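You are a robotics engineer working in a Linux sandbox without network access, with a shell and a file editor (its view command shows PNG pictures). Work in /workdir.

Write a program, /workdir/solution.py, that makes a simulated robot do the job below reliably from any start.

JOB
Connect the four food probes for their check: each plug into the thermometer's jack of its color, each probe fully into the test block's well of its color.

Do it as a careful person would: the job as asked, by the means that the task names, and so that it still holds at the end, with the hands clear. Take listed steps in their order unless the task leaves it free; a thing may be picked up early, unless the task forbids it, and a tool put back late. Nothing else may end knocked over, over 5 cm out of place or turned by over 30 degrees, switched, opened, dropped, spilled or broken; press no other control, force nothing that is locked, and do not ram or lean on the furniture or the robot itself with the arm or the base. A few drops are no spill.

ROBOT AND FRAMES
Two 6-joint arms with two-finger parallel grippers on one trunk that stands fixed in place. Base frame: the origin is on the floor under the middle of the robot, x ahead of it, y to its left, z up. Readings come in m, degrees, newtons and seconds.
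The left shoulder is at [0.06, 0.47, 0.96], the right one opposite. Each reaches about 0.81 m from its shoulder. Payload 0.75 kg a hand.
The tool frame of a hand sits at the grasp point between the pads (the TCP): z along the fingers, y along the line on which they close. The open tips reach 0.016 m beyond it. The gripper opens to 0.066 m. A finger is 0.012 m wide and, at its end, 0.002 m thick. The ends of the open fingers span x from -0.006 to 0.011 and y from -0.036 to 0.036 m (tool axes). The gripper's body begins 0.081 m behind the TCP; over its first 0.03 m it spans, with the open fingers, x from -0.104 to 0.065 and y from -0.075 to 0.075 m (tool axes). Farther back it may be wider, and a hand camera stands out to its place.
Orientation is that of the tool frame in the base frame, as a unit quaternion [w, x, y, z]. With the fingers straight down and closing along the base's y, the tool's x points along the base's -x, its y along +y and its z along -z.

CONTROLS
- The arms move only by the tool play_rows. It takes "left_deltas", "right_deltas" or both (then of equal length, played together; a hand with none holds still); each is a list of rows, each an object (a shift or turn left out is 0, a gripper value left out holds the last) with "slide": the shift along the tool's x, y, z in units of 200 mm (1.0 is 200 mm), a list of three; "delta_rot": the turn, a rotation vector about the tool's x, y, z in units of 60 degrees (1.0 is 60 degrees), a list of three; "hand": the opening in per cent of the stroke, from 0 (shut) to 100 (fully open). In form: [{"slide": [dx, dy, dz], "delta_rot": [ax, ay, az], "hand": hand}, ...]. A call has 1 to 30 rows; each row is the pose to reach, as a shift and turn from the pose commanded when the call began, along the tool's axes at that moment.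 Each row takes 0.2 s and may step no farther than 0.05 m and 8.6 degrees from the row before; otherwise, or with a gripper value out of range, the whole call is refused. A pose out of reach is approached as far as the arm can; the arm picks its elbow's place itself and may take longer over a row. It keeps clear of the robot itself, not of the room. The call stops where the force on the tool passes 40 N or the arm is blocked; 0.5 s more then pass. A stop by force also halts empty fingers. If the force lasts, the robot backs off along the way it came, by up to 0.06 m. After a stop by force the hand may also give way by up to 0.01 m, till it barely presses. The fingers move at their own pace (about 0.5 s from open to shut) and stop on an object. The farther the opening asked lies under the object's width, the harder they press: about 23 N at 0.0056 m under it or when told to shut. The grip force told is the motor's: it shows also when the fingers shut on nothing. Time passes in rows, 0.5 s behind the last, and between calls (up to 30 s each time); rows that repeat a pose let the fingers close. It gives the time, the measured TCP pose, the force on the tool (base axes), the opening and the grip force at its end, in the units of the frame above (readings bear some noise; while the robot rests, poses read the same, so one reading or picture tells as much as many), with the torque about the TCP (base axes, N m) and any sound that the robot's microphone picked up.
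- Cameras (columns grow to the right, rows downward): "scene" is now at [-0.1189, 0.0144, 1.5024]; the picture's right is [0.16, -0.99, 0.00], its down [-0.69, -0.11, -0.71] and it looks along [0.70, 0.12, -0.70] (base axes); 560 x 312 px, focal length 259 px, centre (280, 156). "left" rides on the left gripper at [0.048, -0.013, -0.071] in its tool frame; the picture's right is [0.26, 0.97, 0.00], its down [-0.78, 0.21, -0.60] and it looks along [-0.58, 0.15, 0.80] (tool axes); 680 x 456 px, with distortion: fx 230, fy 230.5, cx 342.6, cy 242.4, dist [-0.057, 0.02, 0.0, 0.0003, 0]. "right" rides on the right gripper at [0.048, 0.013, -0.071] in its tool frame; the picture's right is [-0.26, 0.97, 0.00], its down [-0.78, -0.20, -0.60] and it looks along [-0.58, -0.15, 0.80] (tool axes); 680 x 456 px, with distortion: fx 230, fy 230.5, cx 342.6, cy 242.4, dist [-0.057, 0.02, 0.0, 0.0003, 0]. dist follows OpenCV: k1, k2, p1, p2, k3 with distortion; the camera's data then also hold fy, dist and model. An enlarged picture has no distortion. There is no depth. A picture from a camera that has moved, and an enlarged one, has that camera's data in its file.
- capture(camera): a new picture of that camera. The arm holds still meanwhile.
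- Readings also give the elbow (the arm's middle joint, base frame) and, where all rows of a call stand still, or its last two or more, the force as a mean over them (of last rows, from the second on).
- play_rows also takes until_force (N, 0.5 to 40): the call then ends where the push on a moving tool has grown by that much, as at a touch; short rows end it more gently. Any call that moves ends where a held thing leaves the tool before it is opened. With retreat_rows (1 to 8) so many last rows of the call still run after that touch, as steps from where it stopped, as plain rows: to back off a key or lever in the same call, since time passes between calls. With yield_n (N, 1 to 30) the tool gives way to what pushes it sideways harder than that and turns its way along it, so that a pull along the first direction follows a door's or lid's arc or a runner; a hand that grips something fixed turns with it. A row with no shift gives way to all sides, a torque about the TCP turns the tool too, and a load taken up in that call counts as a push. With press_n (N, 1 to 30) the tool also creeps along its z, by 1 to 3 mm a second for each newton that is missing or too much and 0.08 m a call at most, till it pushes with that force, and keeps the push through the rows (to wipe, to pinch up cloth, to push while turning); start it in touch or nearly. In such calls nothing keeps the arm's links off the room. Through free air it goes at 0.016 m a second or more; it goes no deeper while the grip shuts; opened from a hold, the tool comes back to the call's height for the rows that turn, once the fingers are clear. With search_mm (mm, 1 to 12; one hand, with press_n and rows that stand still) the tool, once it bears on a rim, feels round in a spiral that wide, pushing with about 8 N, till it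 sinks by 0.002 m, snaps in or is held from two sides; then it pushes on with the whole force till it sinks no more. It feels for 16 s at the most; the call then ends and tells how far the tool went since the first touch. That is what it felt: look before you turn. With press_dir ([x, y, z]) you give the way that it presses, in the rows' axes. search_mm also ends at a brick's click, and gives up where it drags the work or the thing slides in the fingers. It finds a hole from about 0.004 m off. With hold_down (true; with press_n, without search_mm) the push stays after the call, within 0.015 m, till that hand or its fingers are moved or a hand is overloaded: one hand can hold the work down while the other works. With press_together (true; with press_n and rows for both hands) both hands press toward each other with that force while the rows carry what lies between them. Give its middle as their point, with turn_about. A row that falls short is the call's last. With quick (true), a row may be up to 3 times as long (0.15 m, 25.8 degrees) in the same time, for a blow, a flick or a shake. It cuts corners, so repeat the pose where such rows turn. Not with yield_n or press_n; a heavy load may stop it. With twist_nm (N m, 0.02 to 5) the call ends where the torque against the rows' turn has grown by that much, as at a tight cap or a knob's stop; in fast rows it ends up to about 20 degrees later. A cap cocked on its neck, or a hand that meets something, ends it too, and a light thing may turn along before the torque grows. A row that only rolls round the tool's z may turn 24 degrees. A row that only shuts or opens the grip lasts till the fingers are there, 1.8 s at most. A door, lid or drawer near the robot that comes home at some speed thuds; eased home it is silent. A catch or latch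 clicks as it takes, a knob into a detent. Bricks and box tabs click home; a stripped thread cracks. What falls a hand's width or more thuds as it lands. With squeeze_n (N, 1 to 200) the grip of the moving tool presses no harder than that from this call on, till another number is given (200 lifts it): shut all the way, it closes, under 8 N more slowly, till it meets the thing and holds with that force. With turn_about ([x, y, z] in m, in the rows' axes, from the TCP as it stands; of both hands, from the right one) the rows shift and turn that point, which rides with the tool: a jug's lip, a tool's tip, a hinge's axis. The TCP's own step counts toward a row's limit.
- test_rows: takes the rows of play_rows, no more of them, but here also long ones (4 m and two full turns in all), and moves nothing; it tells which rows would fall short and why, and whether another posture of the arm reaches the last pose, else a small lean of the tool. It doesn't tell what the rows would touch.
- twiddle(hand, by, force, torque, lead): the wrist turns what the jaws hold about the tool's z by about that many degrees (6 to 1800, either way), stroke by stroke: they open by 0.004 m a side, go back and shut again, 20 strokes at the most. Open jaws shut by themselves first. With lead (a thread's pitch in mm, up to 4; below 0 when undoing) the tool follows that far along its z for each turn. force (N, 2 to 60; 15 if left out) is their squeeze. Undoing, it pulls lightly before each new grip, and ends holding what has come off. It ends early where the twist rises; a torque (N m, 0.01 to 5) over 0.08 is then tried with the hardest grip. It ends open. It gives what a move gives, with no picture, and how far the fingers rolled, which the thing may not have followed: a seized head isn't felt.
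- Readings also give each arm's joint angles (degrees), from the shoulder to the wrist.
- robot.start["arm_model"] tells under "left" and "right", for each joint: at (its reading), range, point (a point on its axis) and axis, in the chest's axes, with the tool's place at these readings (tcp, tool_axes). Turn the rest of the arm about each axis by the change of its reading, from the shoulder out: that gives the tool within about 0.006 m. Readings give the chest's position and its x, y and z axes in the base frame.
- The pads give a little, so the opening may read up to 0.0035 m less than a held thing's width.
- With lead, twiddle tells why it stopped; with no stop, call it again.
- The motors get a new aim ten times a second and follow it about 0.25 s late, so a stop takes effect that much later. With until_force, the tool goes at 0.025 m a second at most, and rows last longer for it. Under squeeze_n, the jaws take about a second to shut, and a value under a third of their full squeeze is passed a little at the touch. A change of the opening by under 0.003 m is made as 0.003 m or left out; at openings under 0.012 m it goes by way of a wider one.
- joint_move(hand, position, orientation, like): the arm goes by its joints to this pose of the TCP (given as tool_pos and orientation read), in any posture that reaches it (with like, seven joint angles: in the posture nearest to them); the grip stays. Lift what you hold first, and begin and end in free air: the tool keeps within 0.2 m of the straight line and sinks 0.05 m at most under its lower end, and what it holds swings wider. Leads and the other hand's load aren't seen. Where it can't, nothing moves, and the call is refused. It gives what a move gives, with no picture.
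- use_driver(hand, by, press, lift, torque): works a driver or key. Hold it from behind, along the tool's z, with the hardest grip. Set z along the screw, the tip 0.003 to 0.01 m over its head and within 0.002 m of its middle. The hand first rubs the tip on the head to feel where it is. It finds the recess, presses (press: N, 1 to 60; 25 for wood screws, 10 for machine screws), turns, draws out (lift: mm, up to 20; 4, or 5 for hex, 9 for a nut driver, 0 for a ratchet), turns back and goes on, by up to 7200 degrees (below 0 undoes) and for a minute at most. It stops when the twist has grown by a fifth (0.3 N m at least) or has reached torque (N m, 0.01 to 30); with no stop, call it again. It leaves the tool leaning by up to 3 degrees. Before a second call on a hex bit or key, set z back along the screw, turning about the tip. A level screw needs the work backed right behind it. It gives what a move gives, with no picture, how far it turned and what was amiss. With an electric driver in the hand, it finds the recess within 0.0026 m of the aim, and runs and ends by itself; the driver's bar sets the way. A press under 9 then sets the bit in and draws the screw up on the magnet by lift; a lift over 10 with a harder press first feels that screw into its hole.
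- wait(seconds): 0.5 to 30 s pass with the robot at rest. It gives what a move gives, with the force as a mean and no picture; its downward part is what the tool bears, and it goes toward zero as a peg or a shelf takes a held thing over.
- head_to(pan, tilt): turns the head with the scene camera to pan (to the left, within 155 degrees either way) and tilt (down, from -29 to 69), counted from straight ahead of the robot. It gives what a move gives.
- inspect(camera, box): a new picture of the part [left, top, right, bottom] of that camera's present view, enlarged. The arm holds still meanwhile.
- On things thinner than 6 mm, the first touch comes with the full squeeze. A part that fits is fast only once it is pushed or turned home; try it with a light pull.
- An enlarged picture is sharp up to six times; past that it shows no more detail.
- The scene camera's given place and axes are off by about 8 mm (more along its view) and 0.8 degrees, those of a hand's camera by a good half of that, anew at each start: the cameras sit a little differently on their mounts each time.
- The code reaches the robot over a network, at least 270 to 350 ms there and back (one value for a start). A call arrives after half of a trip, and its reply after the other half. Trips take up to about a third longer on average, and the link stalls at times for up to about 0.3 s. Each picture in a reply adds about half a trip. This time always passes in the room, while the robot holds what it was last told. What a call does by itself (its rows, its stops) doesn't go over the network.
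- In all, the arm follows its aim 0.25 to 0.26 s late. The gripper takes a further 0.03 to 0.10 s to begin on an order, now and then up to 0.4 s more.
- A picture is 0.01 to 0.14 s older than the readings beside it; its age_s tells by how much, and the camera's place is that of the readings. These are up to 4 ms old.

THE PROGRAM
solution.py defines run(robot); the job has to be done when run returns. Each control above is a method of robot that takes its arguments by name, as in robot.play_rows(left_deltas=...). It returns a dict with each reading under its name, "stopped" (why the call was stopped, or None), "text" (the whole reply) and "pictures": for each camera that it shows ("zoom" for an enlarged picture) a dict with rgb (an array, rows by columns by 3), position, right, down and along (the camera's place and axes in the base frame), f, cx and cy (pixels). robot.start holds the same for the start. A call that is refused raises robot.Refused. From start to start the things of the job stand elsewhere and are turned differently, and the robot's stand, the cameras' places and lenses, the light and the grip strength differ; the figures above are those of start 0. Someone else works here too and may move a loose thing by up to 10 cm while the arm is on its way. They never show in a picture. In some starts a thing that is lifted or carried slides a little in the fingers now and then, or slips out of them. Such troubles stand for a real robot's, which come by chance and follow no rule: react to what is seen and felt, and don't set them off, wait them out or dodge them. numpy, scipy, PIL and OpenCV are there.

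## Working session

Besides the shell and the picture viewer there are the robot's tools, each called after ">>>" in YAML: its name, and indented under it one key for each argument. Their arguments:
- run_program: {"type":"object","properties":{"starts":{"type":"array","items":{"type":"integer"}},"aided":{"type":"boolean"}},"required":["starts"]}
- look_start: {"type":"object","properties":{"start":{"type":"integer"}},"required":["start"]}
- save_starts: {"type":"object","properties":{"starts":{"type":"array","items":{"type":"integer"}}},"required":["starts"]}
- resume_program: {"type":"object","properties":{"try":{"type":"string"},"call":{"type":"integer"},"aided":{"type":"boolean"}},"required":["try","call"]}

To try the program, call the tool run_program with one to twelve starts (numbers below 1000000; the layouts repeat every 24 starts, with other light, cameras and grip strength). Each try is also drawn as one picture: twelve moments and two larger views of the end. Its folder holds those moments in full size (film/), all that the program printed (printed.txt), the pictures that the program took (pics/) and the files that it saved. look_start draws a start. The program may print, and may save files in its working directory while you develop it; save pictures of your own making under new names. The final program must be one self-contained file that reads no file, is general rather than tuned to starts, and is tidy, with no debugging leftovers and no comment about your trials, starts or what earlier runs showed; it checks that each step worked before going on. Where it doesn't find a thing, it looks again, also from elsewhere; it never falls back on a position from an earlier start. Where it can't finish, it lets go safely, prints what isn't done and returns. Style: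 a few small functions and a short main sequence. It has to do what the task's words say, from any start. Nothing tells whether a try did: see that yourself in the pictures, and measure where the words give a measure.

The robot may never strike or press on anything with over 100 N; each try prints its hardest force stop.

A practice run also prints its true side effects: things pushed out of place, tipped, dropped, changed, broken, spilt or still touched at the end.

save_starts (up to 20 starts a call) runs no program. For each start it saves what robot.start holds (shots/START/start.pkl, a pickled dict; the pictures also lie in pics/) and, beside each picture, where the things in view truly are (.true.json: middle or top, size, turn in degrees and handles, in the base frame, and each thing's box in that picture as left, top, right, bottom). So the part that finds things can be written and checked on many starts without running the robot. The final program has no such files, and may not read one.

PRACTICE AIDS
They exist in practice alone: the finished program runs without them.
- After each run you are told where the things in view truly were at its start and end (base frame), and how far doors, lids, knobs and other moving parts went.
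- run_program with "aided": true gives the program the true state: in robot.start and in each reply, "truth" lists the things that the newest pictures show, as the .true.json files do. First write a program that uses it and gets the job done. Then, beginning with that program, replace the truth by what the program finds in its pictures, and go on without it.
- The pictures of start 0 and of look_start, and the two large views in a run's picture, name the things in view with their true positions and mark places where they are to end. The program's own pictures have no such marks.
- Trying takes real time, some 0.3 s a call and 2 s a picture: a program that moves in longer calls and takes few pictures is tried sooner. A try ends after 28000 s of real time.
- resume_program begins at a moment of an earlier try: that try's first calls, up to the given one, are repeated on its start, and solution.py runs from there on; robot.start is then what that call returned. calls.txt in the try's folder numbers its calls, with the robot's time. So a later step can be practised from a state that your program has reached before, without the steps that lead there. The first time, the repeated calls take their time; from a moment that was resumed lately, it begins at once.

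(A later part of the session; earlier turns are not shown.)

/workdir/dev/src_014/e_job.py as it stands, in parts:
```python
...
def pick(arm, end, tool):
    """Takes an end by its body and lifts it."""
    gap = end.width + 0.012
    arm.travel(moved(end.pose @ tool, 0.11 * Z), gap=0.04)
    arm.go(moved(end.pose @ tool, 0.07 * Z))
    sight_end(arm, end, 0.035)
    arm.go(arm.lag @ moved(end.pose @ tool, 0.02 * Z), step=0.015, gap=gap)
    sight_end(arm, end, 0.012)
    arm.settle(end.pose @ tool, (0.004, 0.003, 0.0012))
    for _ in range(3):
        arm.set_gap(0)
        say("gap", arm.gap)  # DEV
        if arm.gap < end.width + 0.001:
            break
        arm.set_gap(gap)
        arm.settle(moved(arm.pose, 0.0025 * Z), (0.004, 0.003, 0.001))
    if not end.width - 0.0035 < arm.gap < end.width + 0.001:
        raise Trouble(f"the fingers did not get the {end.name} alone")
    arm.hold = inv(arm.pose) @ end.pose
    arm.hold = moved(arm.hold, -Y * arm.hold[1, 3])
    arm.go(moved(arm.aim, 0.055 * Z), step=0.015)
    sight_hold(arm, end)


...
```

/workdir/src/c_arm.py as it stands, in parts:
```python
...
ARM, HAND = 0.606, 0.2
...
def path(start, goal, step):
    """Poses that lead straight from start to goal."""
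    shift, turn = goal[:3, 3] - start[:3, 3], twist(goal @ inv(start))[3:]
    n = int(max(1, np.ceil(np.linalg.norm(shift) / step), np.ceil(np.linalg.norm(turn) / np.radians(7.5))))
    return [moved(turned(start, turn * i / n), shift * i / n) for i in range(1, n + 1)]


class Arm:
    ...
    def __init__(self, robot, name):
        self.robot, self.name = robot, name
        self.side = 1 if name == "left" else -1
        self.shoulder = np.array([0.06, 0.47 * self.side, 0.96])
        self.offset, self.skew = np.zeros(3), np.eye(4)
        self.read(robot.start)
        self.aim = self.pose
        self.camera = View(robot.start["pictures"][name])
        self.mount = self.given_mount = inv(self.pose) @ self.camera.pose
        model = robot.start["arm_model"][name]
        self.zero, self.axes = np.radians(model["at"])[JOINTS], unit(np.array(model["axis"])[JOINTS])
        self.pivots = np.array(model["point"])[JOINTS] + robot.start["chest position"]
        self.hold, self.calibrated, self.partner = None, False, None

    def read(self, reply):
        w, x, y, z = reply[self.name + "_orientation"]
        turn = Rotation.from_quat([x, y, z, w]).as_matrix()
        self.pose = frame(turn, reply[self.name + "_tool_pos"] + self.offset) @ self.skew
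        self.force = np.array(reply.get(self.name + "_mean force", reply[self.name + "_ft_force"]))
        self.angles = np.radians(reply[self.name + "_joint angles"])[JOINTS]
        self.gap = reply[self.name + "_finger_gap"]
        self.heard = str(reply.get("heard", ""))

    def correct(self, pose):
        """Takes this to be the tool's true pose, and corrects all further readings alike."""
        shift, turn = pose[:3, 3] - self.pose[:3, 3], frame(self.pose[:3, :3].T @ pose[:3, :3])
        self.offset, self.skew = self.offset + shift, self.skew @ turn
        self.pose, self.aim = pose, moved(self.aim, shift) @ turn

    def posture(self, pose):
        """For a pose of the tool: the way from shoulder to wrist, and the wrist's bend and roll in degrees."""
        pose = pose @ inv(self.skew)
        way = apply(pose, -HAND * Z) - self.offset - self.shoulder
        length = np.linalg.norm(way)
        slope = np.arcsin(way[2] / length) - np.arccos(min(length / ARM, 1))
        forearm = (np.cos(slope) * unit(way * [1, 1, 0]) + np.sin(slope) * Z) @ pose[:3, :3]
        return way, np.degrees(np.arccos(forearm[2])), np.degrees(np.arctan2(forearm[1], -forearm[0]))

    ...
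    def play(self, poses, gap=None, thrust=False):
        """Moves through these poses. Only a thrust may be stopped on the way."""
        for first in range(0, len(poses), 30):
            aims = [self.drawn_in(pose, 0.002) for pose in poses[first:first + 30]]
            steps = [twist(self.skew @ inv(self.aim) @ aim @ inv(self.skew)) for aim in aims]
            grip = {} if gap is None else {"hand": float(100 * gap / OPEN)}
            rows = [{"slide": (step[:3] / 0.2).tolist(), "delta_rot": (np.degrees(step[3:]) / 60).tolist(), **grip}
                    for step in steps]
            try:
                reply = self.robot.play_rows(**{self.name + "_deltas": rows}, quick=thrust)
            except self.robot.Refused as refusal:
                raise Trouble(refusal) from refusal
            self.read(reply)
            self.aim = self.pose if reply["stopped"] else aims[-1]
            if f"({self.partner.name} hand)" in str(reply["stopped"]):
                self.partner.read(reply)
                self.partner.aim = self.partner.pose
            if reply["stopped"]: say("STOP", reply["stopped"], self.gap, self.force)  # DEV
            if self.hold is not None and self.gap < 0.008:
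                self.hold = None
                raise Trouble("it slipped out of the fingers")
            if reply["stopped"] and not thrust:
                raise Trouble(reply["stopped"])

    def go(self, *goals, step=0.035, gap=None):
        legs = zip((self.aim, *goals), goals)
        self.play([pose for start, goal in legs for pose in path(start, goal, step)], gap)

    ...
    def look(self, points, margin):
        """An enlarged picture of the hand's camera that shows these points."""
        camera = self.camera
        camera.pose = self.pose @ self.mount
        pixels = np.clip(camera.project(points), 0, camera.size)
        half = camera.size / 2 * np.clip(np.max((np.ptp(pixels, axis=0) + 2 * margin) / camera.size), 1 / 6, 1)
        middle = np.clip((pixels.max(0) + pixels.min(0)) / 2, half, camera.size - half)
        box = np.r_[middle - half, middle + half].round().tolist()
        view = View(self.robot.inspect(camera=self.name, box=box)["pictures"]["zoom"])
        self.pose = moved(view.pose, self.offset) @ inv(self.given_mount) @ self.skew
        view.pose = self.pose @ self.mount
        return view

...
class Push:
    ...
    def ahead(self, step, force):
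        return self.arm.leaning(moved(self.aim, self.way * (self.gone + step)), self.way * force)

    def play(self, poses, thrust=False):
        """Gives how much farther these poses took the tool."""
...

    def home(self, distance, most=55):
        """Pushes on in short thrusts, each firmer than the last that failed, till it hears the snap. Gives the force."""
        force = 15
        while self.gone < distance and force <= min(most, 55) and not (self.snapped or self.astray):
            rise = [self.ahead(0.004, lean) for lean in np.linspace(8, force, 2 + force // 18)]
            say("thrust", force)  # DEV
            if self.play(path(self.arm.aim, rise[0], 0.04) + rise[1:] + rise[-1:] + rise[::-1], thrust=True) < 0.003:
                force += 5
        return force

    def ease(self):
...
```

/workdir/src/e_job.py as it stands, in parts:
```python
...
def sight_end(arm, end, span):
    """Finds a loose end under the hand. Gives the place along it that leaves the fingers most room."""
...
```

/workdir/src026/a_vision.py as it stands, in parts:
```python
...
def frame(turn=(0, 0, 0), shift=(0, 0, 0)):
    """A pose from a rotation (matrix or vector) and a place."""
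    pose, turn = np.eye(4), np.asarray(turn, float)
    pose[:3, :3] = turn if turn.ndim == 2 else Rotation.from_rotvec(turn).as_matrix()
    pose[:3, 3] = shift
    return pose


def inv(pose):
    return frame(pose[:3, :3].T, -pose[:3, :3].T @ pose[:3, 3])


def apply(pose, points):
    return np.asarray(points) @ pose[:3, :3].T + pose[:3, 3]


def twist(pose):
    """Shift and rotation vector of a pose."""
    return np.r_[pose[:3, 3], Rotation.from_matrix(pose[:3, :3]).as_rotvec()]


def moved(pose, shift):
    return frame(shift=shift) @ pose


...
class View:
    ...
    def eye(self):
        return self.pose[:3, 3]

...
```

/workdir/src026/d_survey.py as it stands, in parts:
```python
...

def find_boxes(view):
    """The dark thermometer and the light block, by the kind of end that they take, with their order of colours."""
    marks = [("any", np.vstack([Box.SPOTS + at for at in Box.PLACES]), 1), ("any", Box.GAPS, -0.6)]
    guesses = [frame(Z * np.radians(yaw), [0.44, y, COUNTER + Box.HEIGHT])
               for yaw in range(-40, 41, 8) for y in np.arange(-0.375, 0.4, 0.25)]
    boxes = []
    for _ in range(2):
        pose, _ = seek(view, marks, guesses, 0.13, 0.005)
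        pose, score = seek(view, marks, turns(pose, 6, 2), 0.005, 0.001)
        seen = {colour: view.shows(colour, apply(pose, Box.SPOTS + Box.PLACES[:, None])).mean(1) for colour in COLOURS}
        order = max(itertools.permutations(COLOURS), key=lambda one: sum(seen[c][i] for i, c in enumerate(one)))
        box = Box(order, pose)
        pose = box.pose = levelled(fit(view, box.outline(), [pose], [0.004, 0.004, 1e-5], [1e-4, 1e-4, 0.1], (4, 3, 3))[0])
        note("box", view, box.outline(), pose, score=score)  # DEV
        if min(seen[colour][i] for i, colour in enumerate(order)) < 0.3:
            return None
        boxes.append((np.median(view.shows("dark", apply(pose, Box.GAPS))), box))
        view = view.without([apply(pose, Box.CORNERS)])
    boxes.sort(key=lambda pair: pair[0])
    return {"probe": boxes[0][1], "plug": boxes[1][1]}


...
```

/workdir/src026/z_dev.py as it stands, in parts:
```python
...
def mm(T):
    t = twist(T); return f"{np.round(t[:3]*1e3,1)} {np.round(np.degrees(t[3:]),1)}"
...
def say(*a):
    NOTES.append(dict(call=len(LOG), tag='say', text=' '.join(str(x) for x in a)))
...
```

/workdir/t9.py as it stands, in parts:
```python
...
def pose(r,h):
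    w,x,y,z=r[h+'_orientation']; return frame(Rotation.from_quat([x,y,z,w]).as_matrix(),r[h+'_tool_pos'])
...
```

```bash
cd /workdir && cat src/e_job.py
```

```text
# Choosing a hand and its tilt

TOO_FAR = 120


def grasp(end, pitch, at=-0.005):
    """The tool's pose in the frame of an end, leaning back by pitch, with the fingertips just over the counter."""
    pitch = np.radians(pitch)
    beyond = (end.width / 2 - 0.0015 - 0.005 * abs(np.sin(pitch))) / np.cos(pitch)
    return frame(-Y * pitch, X * at) @ frame(DOWN, Z * (0.016 - beyond))


def sidestep(end, boxes):
    """The turn about a loose end's pin that keeps the fingers' backs off a box close behind it."""
    places = [apply(inv(box.pose), end.pose[:3, 3]) for box in boxes]
    room = min((-x for x, y, _ in places if abs(y) < 0.11), default=1)
    roll = np.radians(22) * ramp(-room, -0.048, -0.026) * end.pose[0, 1]
    return frame(X * roll, Z * abs(roll) * end.opening / 3)


def best_roll(arm, end, hold):
    """The turn about the pin with which this hand best reaches the socket, and what it costs."""
    def cost(roll):
        spare = arm.spare(end.socket @ frame(X * np.radians(roll)) @ end.home @ inv(hold))
        return abs(roll) + 3 * max(abs(roll) - 20, 0) + 5000 * max(0.024 - spare, 0)
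    roll = min(range(-30, 31, 5), key=cost)
    return frame(X * np.radians(roll)), cost(roll)


def plan(arms, end):
    """The hand and the pitch that suit both the place of an end and its socket."""
    def cost(option):
        arm, pitch = option
        tool = grasp(end, pitch)
        return (min(best_roll(arm, end, inv(tool))[1], TOO_FAR) + abs(pitch - 12)
                + 8000 * max(0.016 - arm.spare(end.pose @ tool), 0))
    arm, pitch = min(itertools.product(arms, range(0, 37, 3)), key=cost)
    say("plan", end.name, arm.name, pitch, round(cost((arm, pitch))), mm(best_roll(arm, end, inv(grasp(end, pitch)))[0]), "at", mm(inv(end.box.pose) @ end.pose))  # DEV
    return arm, pitch


# Measuring with a hand's camera


def crowding(view, end, points):
    """How much of the other leads' colours is seen at these points."""
    return sum(view.shows(colour, points, hidden=0).mean() for colour in COLOURS if colour != end.colour)


def sight_end(arm, end, span):
    """Finds a loose end under the hand. Gives the place along it that leaves the fingers most room."""
    around = apply(end.pose, end.body + np.sign(end.body) * [span, span, 0])
    view = arm.look(around, 10).without(arm.fingers()).uncovered(end.colour)
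    pose, _ = seek(view, end.marks, turns(end.pose, 20, 10), span, span / 15)
    guesses = [guess @ frame(X * roll) for guess in along_sight(view, pose, (-0.012, 0, 0.012))
               for roll in np.radians([0, -25, 25, 45])]
    pose, share = fit(view, end.outline, guesses, 0.015, 0.1)
    note("end", view, end.outline, pose, share=share)  # DEV
    say("end", mm(inv(end.pose) @ pose))  # DEV
    if share < 0.4:
        end.mistaken = True
        raise Trouble("it is not where it was")
    end.pose, grips = levelled(pose), np.roll(End.GRIPS[end.kind], -end.failures)
    room = grid(np.linspace(-0.008, 0.008, 9), np.linspace(-0.016, 0.016, 17), (-0.003, 0.007, 0.017))
    say("crowd", grips, [round(float(crowding(view, end, apply(end.pose, room + X * at))), 2) for at in grips])  # DEV
    return min(grips, key=lambda at: crowding(view, end, apply(end.pose, room + X * at)) + 3 * abs(at - grips[0]))


def sight_box(arm, box):
    """Finds a box before the empty hand, and takes from it where the hand truly is."""
    view = arm.look(apply(box.pose, Box.CORNERS * [0.3, 1.2, 1.5]), 15).without(arm.fingers())
    pose, score = seek(view, box.marks(), [moved(box.pose, Z * z) for z in (-0.01, 0, 0.01)], 0.045, 0.003)
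    pose, share = fit(view, box.outline(), along_sight(view, pose, (-0.015, 0, 0.015)), 0.02, 0.1)
    note("box", view, box.outline(), pose, share=share, sc=score)  # DEV
    true = box.pose @ inv(pose) @ arm.pose
    if share < 0.45 or np.linalg.norm(twist(arm.skew @ inv(arm.pose) @ true)[3:]) > 0.16:
        raise Trouble("the box is not where it was")
    arm.correct(true)
    say("box", mm(inv(box.pose) @ pose), "offset", np.round(arm.offset * 1e3), "skew", mm(arm.skew), round(score, 2))  # DEV


def centred(arm):
    """The pose of the held end, set midway between the fingers. Blur shows it a little toward the farther one."""
    return arm.pose @ moved(arm.hold, Y * (0.0003 * arm.side - arm.hold[1, 3]))


def sight_hold(arm, end):
    """Measures how the fingers hold an end, and sees that no other lead came along."""
    view = arm.look(apply(centred(arm), end.body), 25).without(arm.fingers()[:1])
    held = centred(arm)
    guesses = [held @ frame(Y * tilt, [x, 0, z]) for x, z, tilt in grid((0, -0.005, 0.005), (0, -0.004, 0.004), (0, -0.2, 0.2))]
    held, share = fit(view, end.outline, guesses, [0.005, 0.0001, 0.005], [0.01, 0.08, 0.01], (16, 9, 5, 3, 3))
    top = grid(np.arange((inv(held) @ arm.pose)[0, 3] - 0.005, end.length / 2, 0.001), np.linspace(-0.005, 0.005, 7), [end.width / 2])
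    note("held", view, end.outline, held, share=share, gap=arm.gap * 1e3)  # DEV
    say("hold", mm(inv(arm.hold) @ inv(arm.pose) @ held), "foreign", round(float(crowding(view, end, apply(held, top))), 2))  # DEV
    if share < 0.25:
        raise Trouble("it does not show in the fingers")
    arm.hold = inv(arm.pose) @ held
    along, _, up = apply(inv(arm.hold), 0.016 * Z)
    say("tips", round(along * 1e3, 1), round(up * 1e3, 1))  # DEV
    if up > 0.003 or abs(along) > end.length / 2 - 0.001:
        raise Trouble("it does not sit well in the fingers")
    if crowding(view, end, apply(held, top)) > 0.08:
        raise Trouble("another lead is caught on it")


def find_socket(view, end, socket, known):
    """Where an end's socket is. If its place is known and the fingers hide most of it, that is only touched up."""
    outline = end.box.outline(end.box.places[end.colour])
    guesses = [socket] if known else [socket, seek(view, Box.marks_of(end.colour), [socket], 0.012, 0.001)[0]]
    guesses = [pose for guess in guesses for pose in along_sight(view, guess, (-0.006, 0, 0.006))]
    found, share = fit(view, outline, guesses, 0.008, 0.005 if known else 0.02)
    note("socket", view, outline, found, share=share)  # DEV
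    if share > 0.52:
        return found
    if not known:
        raise Trouble("its socket is not where it was")
    return fit(view, outline, [socket], 0.0007, 0.002, (5, 3, 3))[0]


def sight_pin(arm, end, socket, known=True):
    """Measures the socket and the held end in one picture. Gives the socket, and the pin's tip in its frame."""
    around = np.vstack([apply(centred(arm), end.body), apply(socket, ring(0.016, 8)), apply(socket, Box.LABEL)])
    view = arm.look(around, 10).without(arm.fingers()[:1])
    held = centred(arm)
    past = view.without([*arm.fingers(), apply(held, end.body), apply(held, end.needle)])
    socket = find_socket(past, end, socket, known)
    outline = end.outline_before(inv(held) @ socket)
    guesses = [held @ frame(shift=[x, 0, -x]) for x in (0, -0.0015, 0.0015)]
    held, share = fit(view, outline, guesses, [0.003, 0.0001, 0.003], [0.01, 0.03, 0.01], (16, 10, 6, 4, 3, 3))
    note("pin", view, outline, held, share=share)  # DEV
    say("pin", mm(inv(socket) @ held @ frame(shift=end.tip)), "slip", mm(inv(arm.hold) @ inv(arm.pose) @ held), round(NOTES[-2]["share"], 2), round(share, 2))  # DEV
    if share < 0.2:
        raise Trouble("it does not show in the fingers")
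    arm.hold = inv(arm.pose) @ held
    return socket, apply(inv(socket) @ held, end.tip)


# The steps


def calibrate(arm, box):
    """Shows the open fingertips to the hand's camera against the counter, unless that is done."""
    if arm.calibrated:
        return
    for back, aside in ((0.10, 0.06), (0.08, 0), (0.12, 0.1)):
        arm.travel(frame(DOWN, apply(box.pose, [-back, aside * arm.side, 0.06])), gap=OPEN)
        if arm.find_fingertips():
            return
    raise Trouble(f"the {arm.name} fingertips do not show")


def back_up(arm, box):
    """Slides a light box back with the shut fingers till the ledge behind it holds it. Gives where that is."""
    def before(back, up):
        tips = frame(Z * 0.6 * bearing, box.pose[:3, 3] - X * back + Z * up) @ frame(-Y * np.radians(40))
        return tips @ frame(DOWN) @ frame(shift=-FINGERTIP)
    bearing = np.arctan2(*(box.pose[:3, 3] - arm.shoulder)[1::-1])
    calibrate(arm, box)
    arm.travel(before(0.07, 0.045), gap=OPEN)
    sight_box(arm, box)
    arm.set_gap(0)
    arm.settle(before(0.04, 0.01), 0.004)
    arm.close_in(arm.lag @ before(0.008, 0.01), X)
    push = Push(arm, X)
    try:
        push.on(0.11, 18, 0.005)
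    finally:
        push.ease()
        rest = apply(arm.pose, FINGERTIP)[0]
        arm.go(moved(arm.aim, -0.02 * X), moved(arm.aim, 0.08 * Z - 0.05 * X), step=0.02)
    return rest


def take_bearings(arm, end, pitch):
    """Looks at the box from over the socket, with the arm posed as it will be there."""
    calibrate(arm, end.box)
    tool = grasp(end, pitch)
    roll, _ = best_roll(arm, end, inv(tool))
    arm.travel(end.socket @ frame(shift=[-0.05, 0, 0.075]) @ roll @ tool, gap=OPEN)
    sight_box(arm, end.box)


def grip(arm, end, goal, widest):
    """Sinks the open fingers round an end and closes them; higher up if they pinch more than its body."""
    for rise in (0, 0.003, 0.005):
        arm.settle(moved(goal, rise * Z), (0.004, 0.003, 0.0012))
        if arm.pose[2, 3] > goal[2, 3] + 0.007 or arm.force[2] > 18:
            raise Trouble("something lies in the fingers' way")
        arm.set_gap(0)
        say("gap", arm.gap)  # DEV
        if arm.gap < end.width - 0.0035:
            raise Trouble("the fingers missed it")
        if arm.gap < widest:
            arm.hold = inv(arm.pose) @ end.pose
            return
        arm.set_gap(end.opening)
    raise Trouble("the fingers did not get it alone")


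def pick(arm, end, pitch, boxes):
    """Takes a loose end, and draws its pin out from under whatever lies on it."""
    over = end.pose @ sidestep(end, boxes) @ grasp(end, pitch)
    arm.travel(moved(over, 0.1 * Z), gap=end.opening)
    arm.go(moved(over, 0.07 * Z))
    at = sight_end(arm, end, 0.04 if end.failures else 0.025)
    lean = sidestep(end, boxes)
    tool = lean @ grasp(end, pitch, at)
    say("lean", mm(lean))  # DEV
    arm.go(arm.lag @ moved(end.pose @ tool, 0.05 * Z), arm.lag @ moved(end.pose @ tool, 0.02 * Z), step=0.015)
    sight_end(arm, end, 0.012)
    grip(arm, end, end.pose @ tool, end.width - 0.0002)
    arm.hold = arm.hold @ lean
    arm.go(moved(arm.aim, 0.018 * Z), moved(arm.aim, 0.04 * Z - (end.pin + 0.005) * end.pose[:3, 0]), step=0.015)
    sight_hold(arm, end)


def carry(arm, end):
    """Brings a held end over its socket, high enough that its lead is laid over the others."""
    roll, cost = best_roll(arm, end, arm.hold)
    arm.go(moved(arm.aim, 0.045 * Z), step=0.02)
    arm.travel(end.socket @ frame(shift=[-0.03, 0, 0.065] - end.tip) @ roll @ inv(arm.hold))
    if cost > TOO_FAR + 30:
        raise Trouble(f"the {arm.name} hand can't reach the socket with this hold")
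    sight_hold(arm, end)


def sight_line(arm, end):
    """The way in which the camera looks at the pin's tip, in the end's frame, scaled to 1 along the pin."""
    way = end.tip - (inv(arm.hold) @ arm.mount)[:3, 3]
    return way / way[0]


def is_in(tip):
    """Whether a pin's tip, given in the socket's frame, is in the hole."""
    return tip[0] > 0.004 and np.linalg.norm(tip[1:]) < 0.005


def hover(arm, end, goal, lag, back):
    """Brings the pin's tip to so far before a goal, along the camera's line of sight."""
    way = sight_line(arm, end)
    before = goal @ frame(shift=-end.tip - back * way) @ inv(arm.hold)
    arm.close_in(lag @ before, unit(goal[:3, :3] @ way))


def spot_socket(arm, end, roll):
    """Measures the socket from a little aside, where the fingers hide less of it."""
    for aside in (0.009, 0.018, 0.027):
        hover(arm, end, end.socket @ moved(roll, -aside * arm.side * Y), arm.lag, 0.012 + aside / 2)
        with contextlib.suppress(Trouble):
            return sight_pin(arm, end, end.socket, known=False)[0]
    raise Trouble("its socket does not show")


def line_up(arm, end, socket, aim_at, lag):
    """Brings the pin's tip just before a pose in the socket's frame.

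    Gives the socket, the joints' lag and the move that sets the tip on that point.
    """
    for turn in range(6):
        hover(arm, end, socket @ aim_at, lag, 0.007)
        socket, tip = sight_pin(arm, end, socket)
        lag, left = (lag + arm.lag) / 2, aim_at[:3, 3] - tip
        way = (inv(socket) @ arm.pose @ arm.hold)[:3, :3] @ sight_line(arm, end)
        miss = way * left[0] / way[0] - left
        say("miss", np.round(miss * 1e3, 1))  # DEV
        if is_in(tip):
            return socket, lag, np.zeros(3)
        if 0.003 < left[0] < 0.011 and np.linalg.norm(miss) < 0.0015 + 0.0004 * turn:
            return socket, lag, socket[:3, :3] @ left * (1 + 0.0005 / left[0])
    raise Trouble("it can't be lined up with its socket")


def enter(arm, end):
    """Feeds the pin of a held end into its socket. Gives the push that is under way."""
    roll, bias = best_roll(arm, end, arm.hold)[0], 0.0007 * arm.side * Y
    socket, lag = spot_socket(arm, end, roll), arm.lag
    for aside in np.vstack([np.zeros((3, 3)), ring(0.001, 4)]):
        socket, lag, way = line_up(arm, end, socket, moved(roll, bias + aside), lag)
        arm.go(moved(arm.aim, way), step=0.003)
        push = Push(arm, socket[:3, 0])
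        push.on(0.007, 8, 0.002)
        socket, tip = sight_pin(arm, end, socket)
        if push.snapped or is_in(tip):
            end.short = max(end.pin - tip[0], 0.003)
            return push
        bias = bias - 0.4 * np.clip(tip * [0, 1, 1], -0.002, 0.002)
        push.ease()
        arm.go(moved(arm.aim, 0.008 * Z - push.way * (push.gone + 0.014)), step=0.006)
    raise Trouble("its pin does not find the hole")


def seat(end, push):
    """Pushes an end whose pin is in the socket till it snaps home."""
    limit = push.gone + end.short
    push.on(limit, 6, 0.004)
    end.force = push.home(limit + 0.012)
    end.short = 0 if push.snapped else None if push.astray else max(limit - push.gone, 0.003)
    push.ease()
    if not push.snapped:
        raise Trouble("it did not snap home")


def take_again(arm, end, pitch):
    """Takes hold of an end that is only part way in its socket. Gives the push to go on with."""
    tool = grasp(end, pitch)
    goal = end.pose @ best_roll(arm, end, inv(tool))[0] @ tool
    arm.go(*[arm.lag @ goal @ frame(shift=-Z * back) for back in (0.05, 0.02)], step=0.015, gap=end.opening)
    grip(arm, end, goal, 1.5 * end.width)
    return Push(arm, end.socket[:3, 0])


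@contextlib.contextmanager
def tilted(arm, handle):
    """Holds the front of a box a little off the counter by an end that is seated in it, then presses that home again."""
    _, pitch = plan([arm], handle)
    take_bearings(arm, handle, pitch)
    try:
        push, lift = take_again(arm, handle, pitch), Push(arm, Z)
        try:
            lift.on(0.006, 10, 0.003)
            yield
        finally:
            arm.go(lift.aim, step=0.006)
            push.on(0.01, 6, 0.004)
            push.home(0.02, handle.force + 5)
            push.ease()
    finally:
        let_go(arm, handle)
        arm.park()


def connect(arm, end, pitch, boxes, handle):
    """Seats an end. Given a handle, the other hand tilts the box while the end's lead is drawn out from under it."""
    take_bearings(arm, end, pitch)
    if end.short is not None:
        seat(end, take_again(arm, end, pitch))
        return
    if handle is None:
        pick(arm, end, pitch, boxes)
    else:
        arm.park()
        with tilted(arm.partner, handle):
            pick(arm, end, pitch, boxes)
            arm.go(moved(arm.aim, -0.13 * X - 0.012 * Z), step=0.015)
            say("pulled", arm.force)  # DEV
    carry(arm, end)
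    seat(end, enter(arm, end))


def put_down(arm, end):
    """Lays a held end on the counter under the hand, clear of the box and of the counter's edge."""
    spot, face = levelled(arm.pose @ arm.hold), end.socket[0, 3]
    back = max(apply(spot, end.tip)[0] - face + 0.035, 0) + min(spot[0, 3] - face + 0.15, 0)
    spot = moved(spot, [-back, 0, COUNTER + end.width / 2 + 0.002 - spot[2, 3]])
    spot = arm.drawn_in(spot @ inv(arm.hold), 0.025)
    arm.go(moved(arm.aim, -back * X), arm.lag @ moved(spot, 0.02 * Z), step=0.015)
    arm.settle(spot, (0.01, 0.01, 0.003))


def let_go(arm, end):
    """Leaves an end in its socket or on the counter, and lifts the hand clear."""
    if arm.hold is not None and end.short is None:
        with contextlib.suppress(Trouble):
            put_down(arm, end)
    arm.hold = None
    with contextlib.suppress(Trouble):
        arm.set_gap(end.opening)
        up = arm.aim @ frame(shift=-0.04 * Z)
        arm.go(up, step=0.02)
        arm.go(moved(up, 0.07 * Z - 0.03 * X), step=0.02, gap=OPEN)
```

```bash
cd /workdir && cat src/f_main.py src/z_dev.py build.sh
```

```text
# The job

TRIES = 6


class Bench:
    """The arms, and what is known of the boxes and the ends."""

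    def __init__(self, robot):
        self.robot, self.arms = robot, [Arm(robot, name) for name in ("left", "right")]
        self.arms[0].partner, self.arms[1].partner = self.arms[::-1]
        self.ends = [End(kind, colour) for kind in End.SIZES for colour in COLOURS]
        self.boxes, self.rests = {}, dict.fromkeys(End.SIZES, np.inf)

    def survey(self):
        """Finds the boxes and the ends, with the arms out of the way. Looks from elsewhere for what is missing."""
        for arm in self.arms:
            arm.park()
        for pan in (0, 12, -12, 0):
            view = take_overview(self.robot, pan)
            self.boxes = find_boxes(view)
            if self.boxes:
                break
        else:
            raise Trouble("the thermometer and the test block are not both in sight")
        check_sockets(view, self.ends, self.boxes)
        find_ends(view, self.ends)
        for end in self.ends:
            end.caught &= bool(view.shows(end.colour, apply(end.box.pose, Box.FLANKS)).max() > 0.5)

    def search(self, end):
        """Looks down on the counter from each hand, for an end that the head does not see."""
        end.pose, end.mistaken = None, False
        for arm in self.arms:
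            spot = np.array([end.socket[0, 3] - 0.16, 0.25 * arm.side, 1.15])
            arm.travel(frame(-Y * np.radians(10), spot) @ frame(DOWN), gap=OPEN)
            view = arm.look(spot + grid((-0.1, 0.2), (-0.4, 0.4), [COUNTER - spot[2]]), 0)
            find_ends(view, self.ends)
            arm.park()
            if end.pose is not None:
                return
        raise Trouble("it is not in sight")

    def handles(self, end):
        """The ends that are seated in the same box."""
        return [other for other in self.ends if other.box is end.box and other.short == 0]

    def next_end(self):
        """Plugs come before probes, and the sockets nearest to the other box first, so that no lead is in the way."""
        def rank(end):
            waits = end.caught and not self.handles(end)
            return end.kind != "plug", end.failures // 2, waits, abs(end.socket[1, 3] - middle)
        middle = np.mean([box.pose[1, 3] for box in self.boxes.values()])
        return min((end for end in self.ends if end.short != 0 and end.failures < TRIES), key=rank, default=None)

    def work_on(self, end):
        """Does the next step for an end: backs its box up with the nearer hand, or connects it."""
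        say("rest", end.kind, round(end.box.pose[0, 3] - self.rests[end.kind], 4), end.caught)  # DEV
        if end.short is None and end.box.pose[0, 3] < self.rests[end.kind] - 0.012:
            arm = min(self.arms, key=lambda arm: np.linalg.norm(arm.shoulder - end.box.pose[:3, 3]))
            self.rests[end.kind] = back_up(arm, end.box)
            return
        if end.pose is None or end.mistaken:
            self.search(end)
        arm, pitch = plan(self.arms, end)
        handles = self.handles(end) if end.caught else []
        handle = min(handles, key=lambda other: other.pose[1, 3] * arm.side, default=None)
        try:
            connect(arm, end, pitch, self.boxes.values(), handle)
        finally:
            let_go(arm, end)


def run(robot):
    bench = Bench(robot)
    try:
        for _ in range(TRIES * len(bench.ends)):
            bench.survey()
            end = bench.next_end()
            if end is None:
                break
            try:
                bench.work_on(end)
            except Trouble as trouble:
                end.failures += 1
                print(f"{end.name}: {trouble}")
                say("TROUBLE", end.name, trouble)  # DEV
    except Trouble as trouble:
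        print(trouble)
    left = [end.name for end in bench.ends if end.short != 0]
    print("Not connected: " + ", ".join(left) if left else "All plugs and probes are seated.")


import pickle
np.set_printoptions(precision=4, suppress=True, linewidth=200)
LOG, NOTES = [], []
def mm(T):
    t = twist(T); return f"{np.round(t[:3]*1e3,1)} {np.round(np.degrees(t[3:]),1)}"
def note(tag, view=None, outline=None, pose=None, **data):
    pts = None
    if outline is not None:
        pts = np.vstack([view.project(apply(pose, p)) for _, p, _ in outline((inv(pose) @ view.pose)[:3, 3])]).astype(np.float32)
    NOTES.append(dict(call=len(LOG), tag=tag, pts=pts, pose=pose, clear=None if view is None else np.packbits(view.clear > .5), shape=None if view is None else view.clear.shape, **data))
def say(*a):
    NOTES.append(dict(call=len(LOG), tag='say', text=' '.join(str(x) for x in a)))
class Recorder:
    def __init__(s, robot):
        s.robot, s.start, s.Refused = robot, robot.start, robot.Refused
    def __getattr__(s, name):
        def call(**k):
            r = getattr(s.robot, name)(**k)
            LOG.append((name, k, {**r, 'pictures': {n: {a: b for a, b in p.items() if a != 'rgb'} for n, p in r.get('pictures', {}).items()}}))
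            return r
        return call
_run = run
def run(robot):
    try:
        _run(Recorder(robot))
    finally:
        pickle.dump((LOG, NOTES, {**robot.start, 'pictures': {n: {a: b for a, b in p.items() if a != 'rgb'} for n, p in robot.start['pictures'].items()}}), open('log.pkl', 'wb'))
#!/bin/bash
cd /workdir; cat src/[a-y]_*.py $1 src/z_dev.py > solution.py; python3 -c "import ast;ast.parse(open('solution.py').read())"
```

```bash
cd /workdir && rm -rf src033 && cp -r src src033 && python3 - <<'E'
import re
def sub(f, a, b, n=1):
    s = open(f).read()
    assert s.count(a) == n, (f, a, s.count(a))
    open(f, 'w').write(s.replace(a, b))
f = 'src/c_arm.py'
sub(f, "np.zeros(3), np.eye(4)\n        self.read", "np.zeros(3), np.eye(3)\n        self.read")
sub(f, '''        self.pose = frame(turn, reply[self.name + "_tool_pos"] + self.offset) @ self.skew
''', '''        self.pose = self.corrected(frame(turn, reply[self.name + "_tool_pos"]))
''')
sub(f, '''    def correct(self, pose):
        """Takes this to be the tool's true pose, and corrects all further readings alike."""
        shift, turn = pose[:3, 3] - self.pose[:3, 3], frame(self.pose[:3, :3].T @ pose[:3, :3])
        self.offset, self.skew = self.offset + shift, self.skew @ turn
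        self.pose, self.aim = pose, moved(self.aim, shift) @ turn
''', '''    def corrected(self, pose):
        return frame(self.skew @ pose[:3, :3], pose[:3, 3] + self.offset)

    def as_read(self, pose):
        return frame(self.skew.T @ pose[:3, :3], pose[:3, 3] - self.offset)

    def correct(self, pose):
        """Takes this to be the tool's true pose, and corrects all further readings alike."""
        reading, aim = self.as_read(self.pose), self.as_read(self.aim)
        self.offset, self.skew = pose[:3, 3] - reading[:3, 3], pose[:3, :3] @ reading[:3, :3].T
        self.pose, self.aim = pose, self.corrected(aim)
''')
sub(f, '''        pose = pose @ inv(self.skew)
        way = apply(pose, -HAND * Z) - self.offset - self.shoulder
''', '''        pose = self.as_read(pose)
        way = apply(pose, -HAND * Z) - self.shoulder
''')
sub(f, "twist(self.skew @ inv(self.aim) @ aim @ inv(self.skew))", "twist(inv(self.as_read(self.aim)) @ self.as_read(aim))")
sub(f, "moved(view.pose, self.offset) @ inv(self.given_mount) @ self.skew", "self.corrected(view.pose @ inv(self.given_mount))")
sub(f, '''    def home(self, distance, most=55):
        """Pushes on in short thrusts, each firmer than the last that failed, till it hears the snap. Gives the force."""
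        force = 15
        while self.gone < distance and force <= min(most, 55) and not (self.snapped or self.astray):
            rise = [self.ahead(0.004, lean) for lean in np.linspace(8, force, 2 + force // 18)]
            say("thrust", force)  # DEV
            if self.play(path(self.arm.aim, rise[0], 0.04) + rise[1:] + rise[-1:] + rise[::-1], thrust=True) < 0.003:
                force += 5
        return force
''', '''    def thrust(self, force):
        """A short, firm push that ends in a light one. Gives how much farther it took the tool."""
        rise = [self.ahead(0.004, lean) for lean in np.linspace(8, force, 2 + force // 18)]
        say("thrust", force)  # DEV
        return self.play(path(self.arm.aim, rise[0], 0.04) + rise[1:] + rise[-1:] + rise[::-1], thrust=True)

    def home(self, distance):
        """Thrusts, the firmer the less it gains, till it hears the snap. Gives the last force."""
        for force in range(15, 60, 5):
            while not (self.snapped or self.astray or self.gone > distance) and self.thrust(force) > 0.003:
                pass
            if self.snapped or self.astray or self.gone > distance:
                break
        return force
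''')
f = 'src/e_job.py'
sub(f, "twist(arm.skew @ inv(arm.pose) @ true)[3:]", "twist(true @ inv(arm.as_read(arm.pose)))[3:]")
sub(f, '"skew", mm(arm.skew)', '"skew", mm(frame(arm.skew))')
sub(f, '''    arm.go(arm.lag @ moved(end.pose @ tool, 0.05 * Z), arm.lag @ moved(end.pose @ tool, 0.02 * Z), step=0.015)
    sight_end(arm, end, 0.012)
''', '''    for _ in range(3):
        arm.go(*[arm.lag @ moved(end.pose @ tool, up * Z) for up in (0.05, 0.02)], step=0.015)
        sight_end(arm, end, 0.012)
        say("aside", round(((inv(end.pose) @ arm.pose)[1, 3] - tool[1, 3]) * 1e3, 1))  # DEV
        if abs((inv(end.pose) @ arm.pose - tool)[1, 3]) < 0.003:
            break
''')
E
grep -n "skew" src/*.py; python3 lg.py 033_106 90 104 "thrust,push,ease,STOP" | head -40; ls runs | tail -12
```

```text
src/c_arm.py:25:        self.offset, self.skew = np.zeros(3), np.eye(3)
src/c_arm.py:45:        return frame(self.skew @ pose[:3, :3], pose[:3, 3] + self.offset)
src/c_arm.py:48:        return frame(self.skew.T @ pose[:3, :3], pose[:3, 3] - self.offset)
src/c_arm.py:53:        self.offset, self.skew = pose[:3, 3] - reading[:3, 3], pose[:3, :3] @ reading[:3, :3].T
src/e_job.py:81:    say("box", mm(inv(box.pose) @ pose), "offset", np.round(arm.offset * 1e3), "skew", mm(frame(arm.skew)), round(score, 2))  # DEV
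028_start80
029_start80
030_start80
031_start80
032_start79
032_start80
033_start103
033_start104
033_start106
033_start107
033_start108
033_start110Traceback (most recent call last):
  File "/workdir/lg.py", line 2, in <module>
    run=glob.glob('/workdir/runs/*'+sys.argv[1])[-1] if not sys.argv[1][0]=='/' else sys.argv[1]
        ~~~~~~~~~~~~~~~~~~~~~~~~~~~~~~~~~~~~~~~~^^^^
IndexError: list index out of range
```

```bash
cd /workdir && python3 - <<'E'
def sub(f, a, b, n=1):
    s = open(f).read()
    assert s.count(a) == n, (f, a, s.count(a))
    open(f, 'w').write(s.replace(a, b))
f = 'src/c_arm.py'
sub(f, '''    def home(self, distance):
        """Thrusts, the firmer the less it gains, till it hears the snap. Gives the last force."""
        for force in range(15, 60, 5):
            while not (self.snapped or self.astray or self.gone > distance) and self.thrust(force) > 0.003:
                pass
            if self.snapped or self.astray or self.gone > distance:
                break
        return force
''', '''    def home(self, distance, most=55):
        """Thrusts, more firmly after each that gains little, till it hears the snap. Gives the last force."""
        force = 15
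        while self.gone < distance and force <= min(most, 55) and not (self.snapped or self.astray):
            if self.thrust(force) < 0.003 and not self.snapped:
                force += 5
        return force
''')
E
python3 lg.py 033_start106 90 104 "thrust,push,ease,STOP" | head -40; cat sm.py
```

```text
90 push [14.9 0. -2.2] [-7.4 -3.4 0.8] snap 0.035
91 ease [14.7 -1. -2.2] [ 2.1 -4.6 8.6]
import sys,pickle,glob,re
for name in sys.argv[1].split(','):
  for run in sorted(glob.glob('/workdir/runs/'+name+'*')):
    L,N,S=pickle.load(open(run+'/log.pkl','rb')); print(run.split('/')[-1],len(L)); cur=None; out=[]
    for n in N:
        if n['tag']!='say': continue
        t=' '.join(n['text'].split()); w=t.split()
        if w[0]=='plan':
            nums=re.findall(r'-?\d+\.?\d*',t)
            cur=dict(h=f"{n['call']} {w[1][0]}{w[2][:2]} {w[3][0]}{w[4]}/{nums[5]}",pins=0,th=[],st=0,ang='',res='',n=0); out.append(cur)
        elif cur is None: continue
        elif w[0]=='pin': cur['pins']+=1; cur['ang']=' '.join(re.findall(r'-?\d+\.?\d*',t)[4:6])
        elif w[0]=='thrust': cur['th'].append(int(w[1]))
        elif w[0]=='STOP': cur['st']+=1
        elif w[0]=='push' and 'snap' in t: cur['res']='ok'
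        elif w[0]=='TROUBLE': cur['res']+=' !'+' '.join(w[3:])
    if len(sys.argv)>2: out=[c for c in out if '!' in c['res']]
    print(' | '.join(f"{c['h']} p{c['pins']} ({c['ang']}) F{max(c['th'],default=0)}x{len(c['th'])} {c['res']}" for c in out if len(sys.argv)>2 or c['pins']))
```

```bash
cd /workdir && python3 - <<'E'
def sub(f, a, b, n=1):
    s = open(f).read()
    assert s.count(a) == n, (f, a, s.count(a))
    open(f, 'w').write(s.replace(a, b))
f = 'src/e_job.py'
sub(f, '''    end.force = push.home(limit + 0.012)
''', '''    end.force = push.home(limit + 0.012)
    if push.snapped:
        push.thrust(end.force)
''')
sub(f, '"""Pushes an end whose pin is in the socket till it snaps home."""', '"""Pushes an end whose pin is in the socket till it snaps, and once more, right to the bottom."""')
f = 'src/d_survey.py'
sub(f, "def find_boxes(view):", "def find_boxes(view, most_yaw):")
sub(f, "for yaw in range(-40, 41, 8) for y", "for yaw in range(-most_yaw, most_yaw + 1, 8) for y")
f = 'src/f_main.py'
sub(f, "for pan in (0, 12, -12, 0):", "for pan, most_yaw in ((0, 40), (12, 40), (-12, 80), (0, 80)):")
sub(f, "find_boxes(view)", "find_boxes(view, most_yaw)")
E
./build.sh; grep -n "find_boxes" *.py dev/*.py | head
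```

```text
solution.py:616:def find_boxes(view, most_yaw):
solution.py:1090:            self.boxes = find_boxes(view, most_yaw)
t11.py:8:        t0=time.time(); boxes=find_boxes(view)
t24.py:7:        bx=find_boxes(view); view=view.without([apply(b.pose,Box.CORNERS) for b in bx.values()]+[grid((0.52, 2), (-2, 2), [COUNTER])])
t31.py:6:        t=[logpic(run,L,n) for n in (a,b)]; view=View({**t[0],'rgb':np.hstack([x['rgb'] for x in t])}); bx=find_boxes(view)
t33.py:7:        t=[logpic(run,L,n) for n in (a,b)]; view=View({**t[0],'rgb':np.hstack([x['rgb'] for x in t])}); bx=find_boxes(view)
t4.py:5:    boxes=find_boxes(v); ends=[End(k,c) for k in ('plug','probe') for c in COLOURS]; find_ends(v,ends,boxes)
t5.py:5:    boxes=find_boxes(v); ends=[End(k,c) for k in ('plug','probe') for c in COLOURS]; find_ends(v,ends,boxes)
dev/e8.py:7:    boxes=find_boxes(take_overview(robot,0)); off={}
dev/e8.py:12:        view=take_overview(robot,0); boxes=find_boxes(view); find_ends(view,ends,boxes)
```

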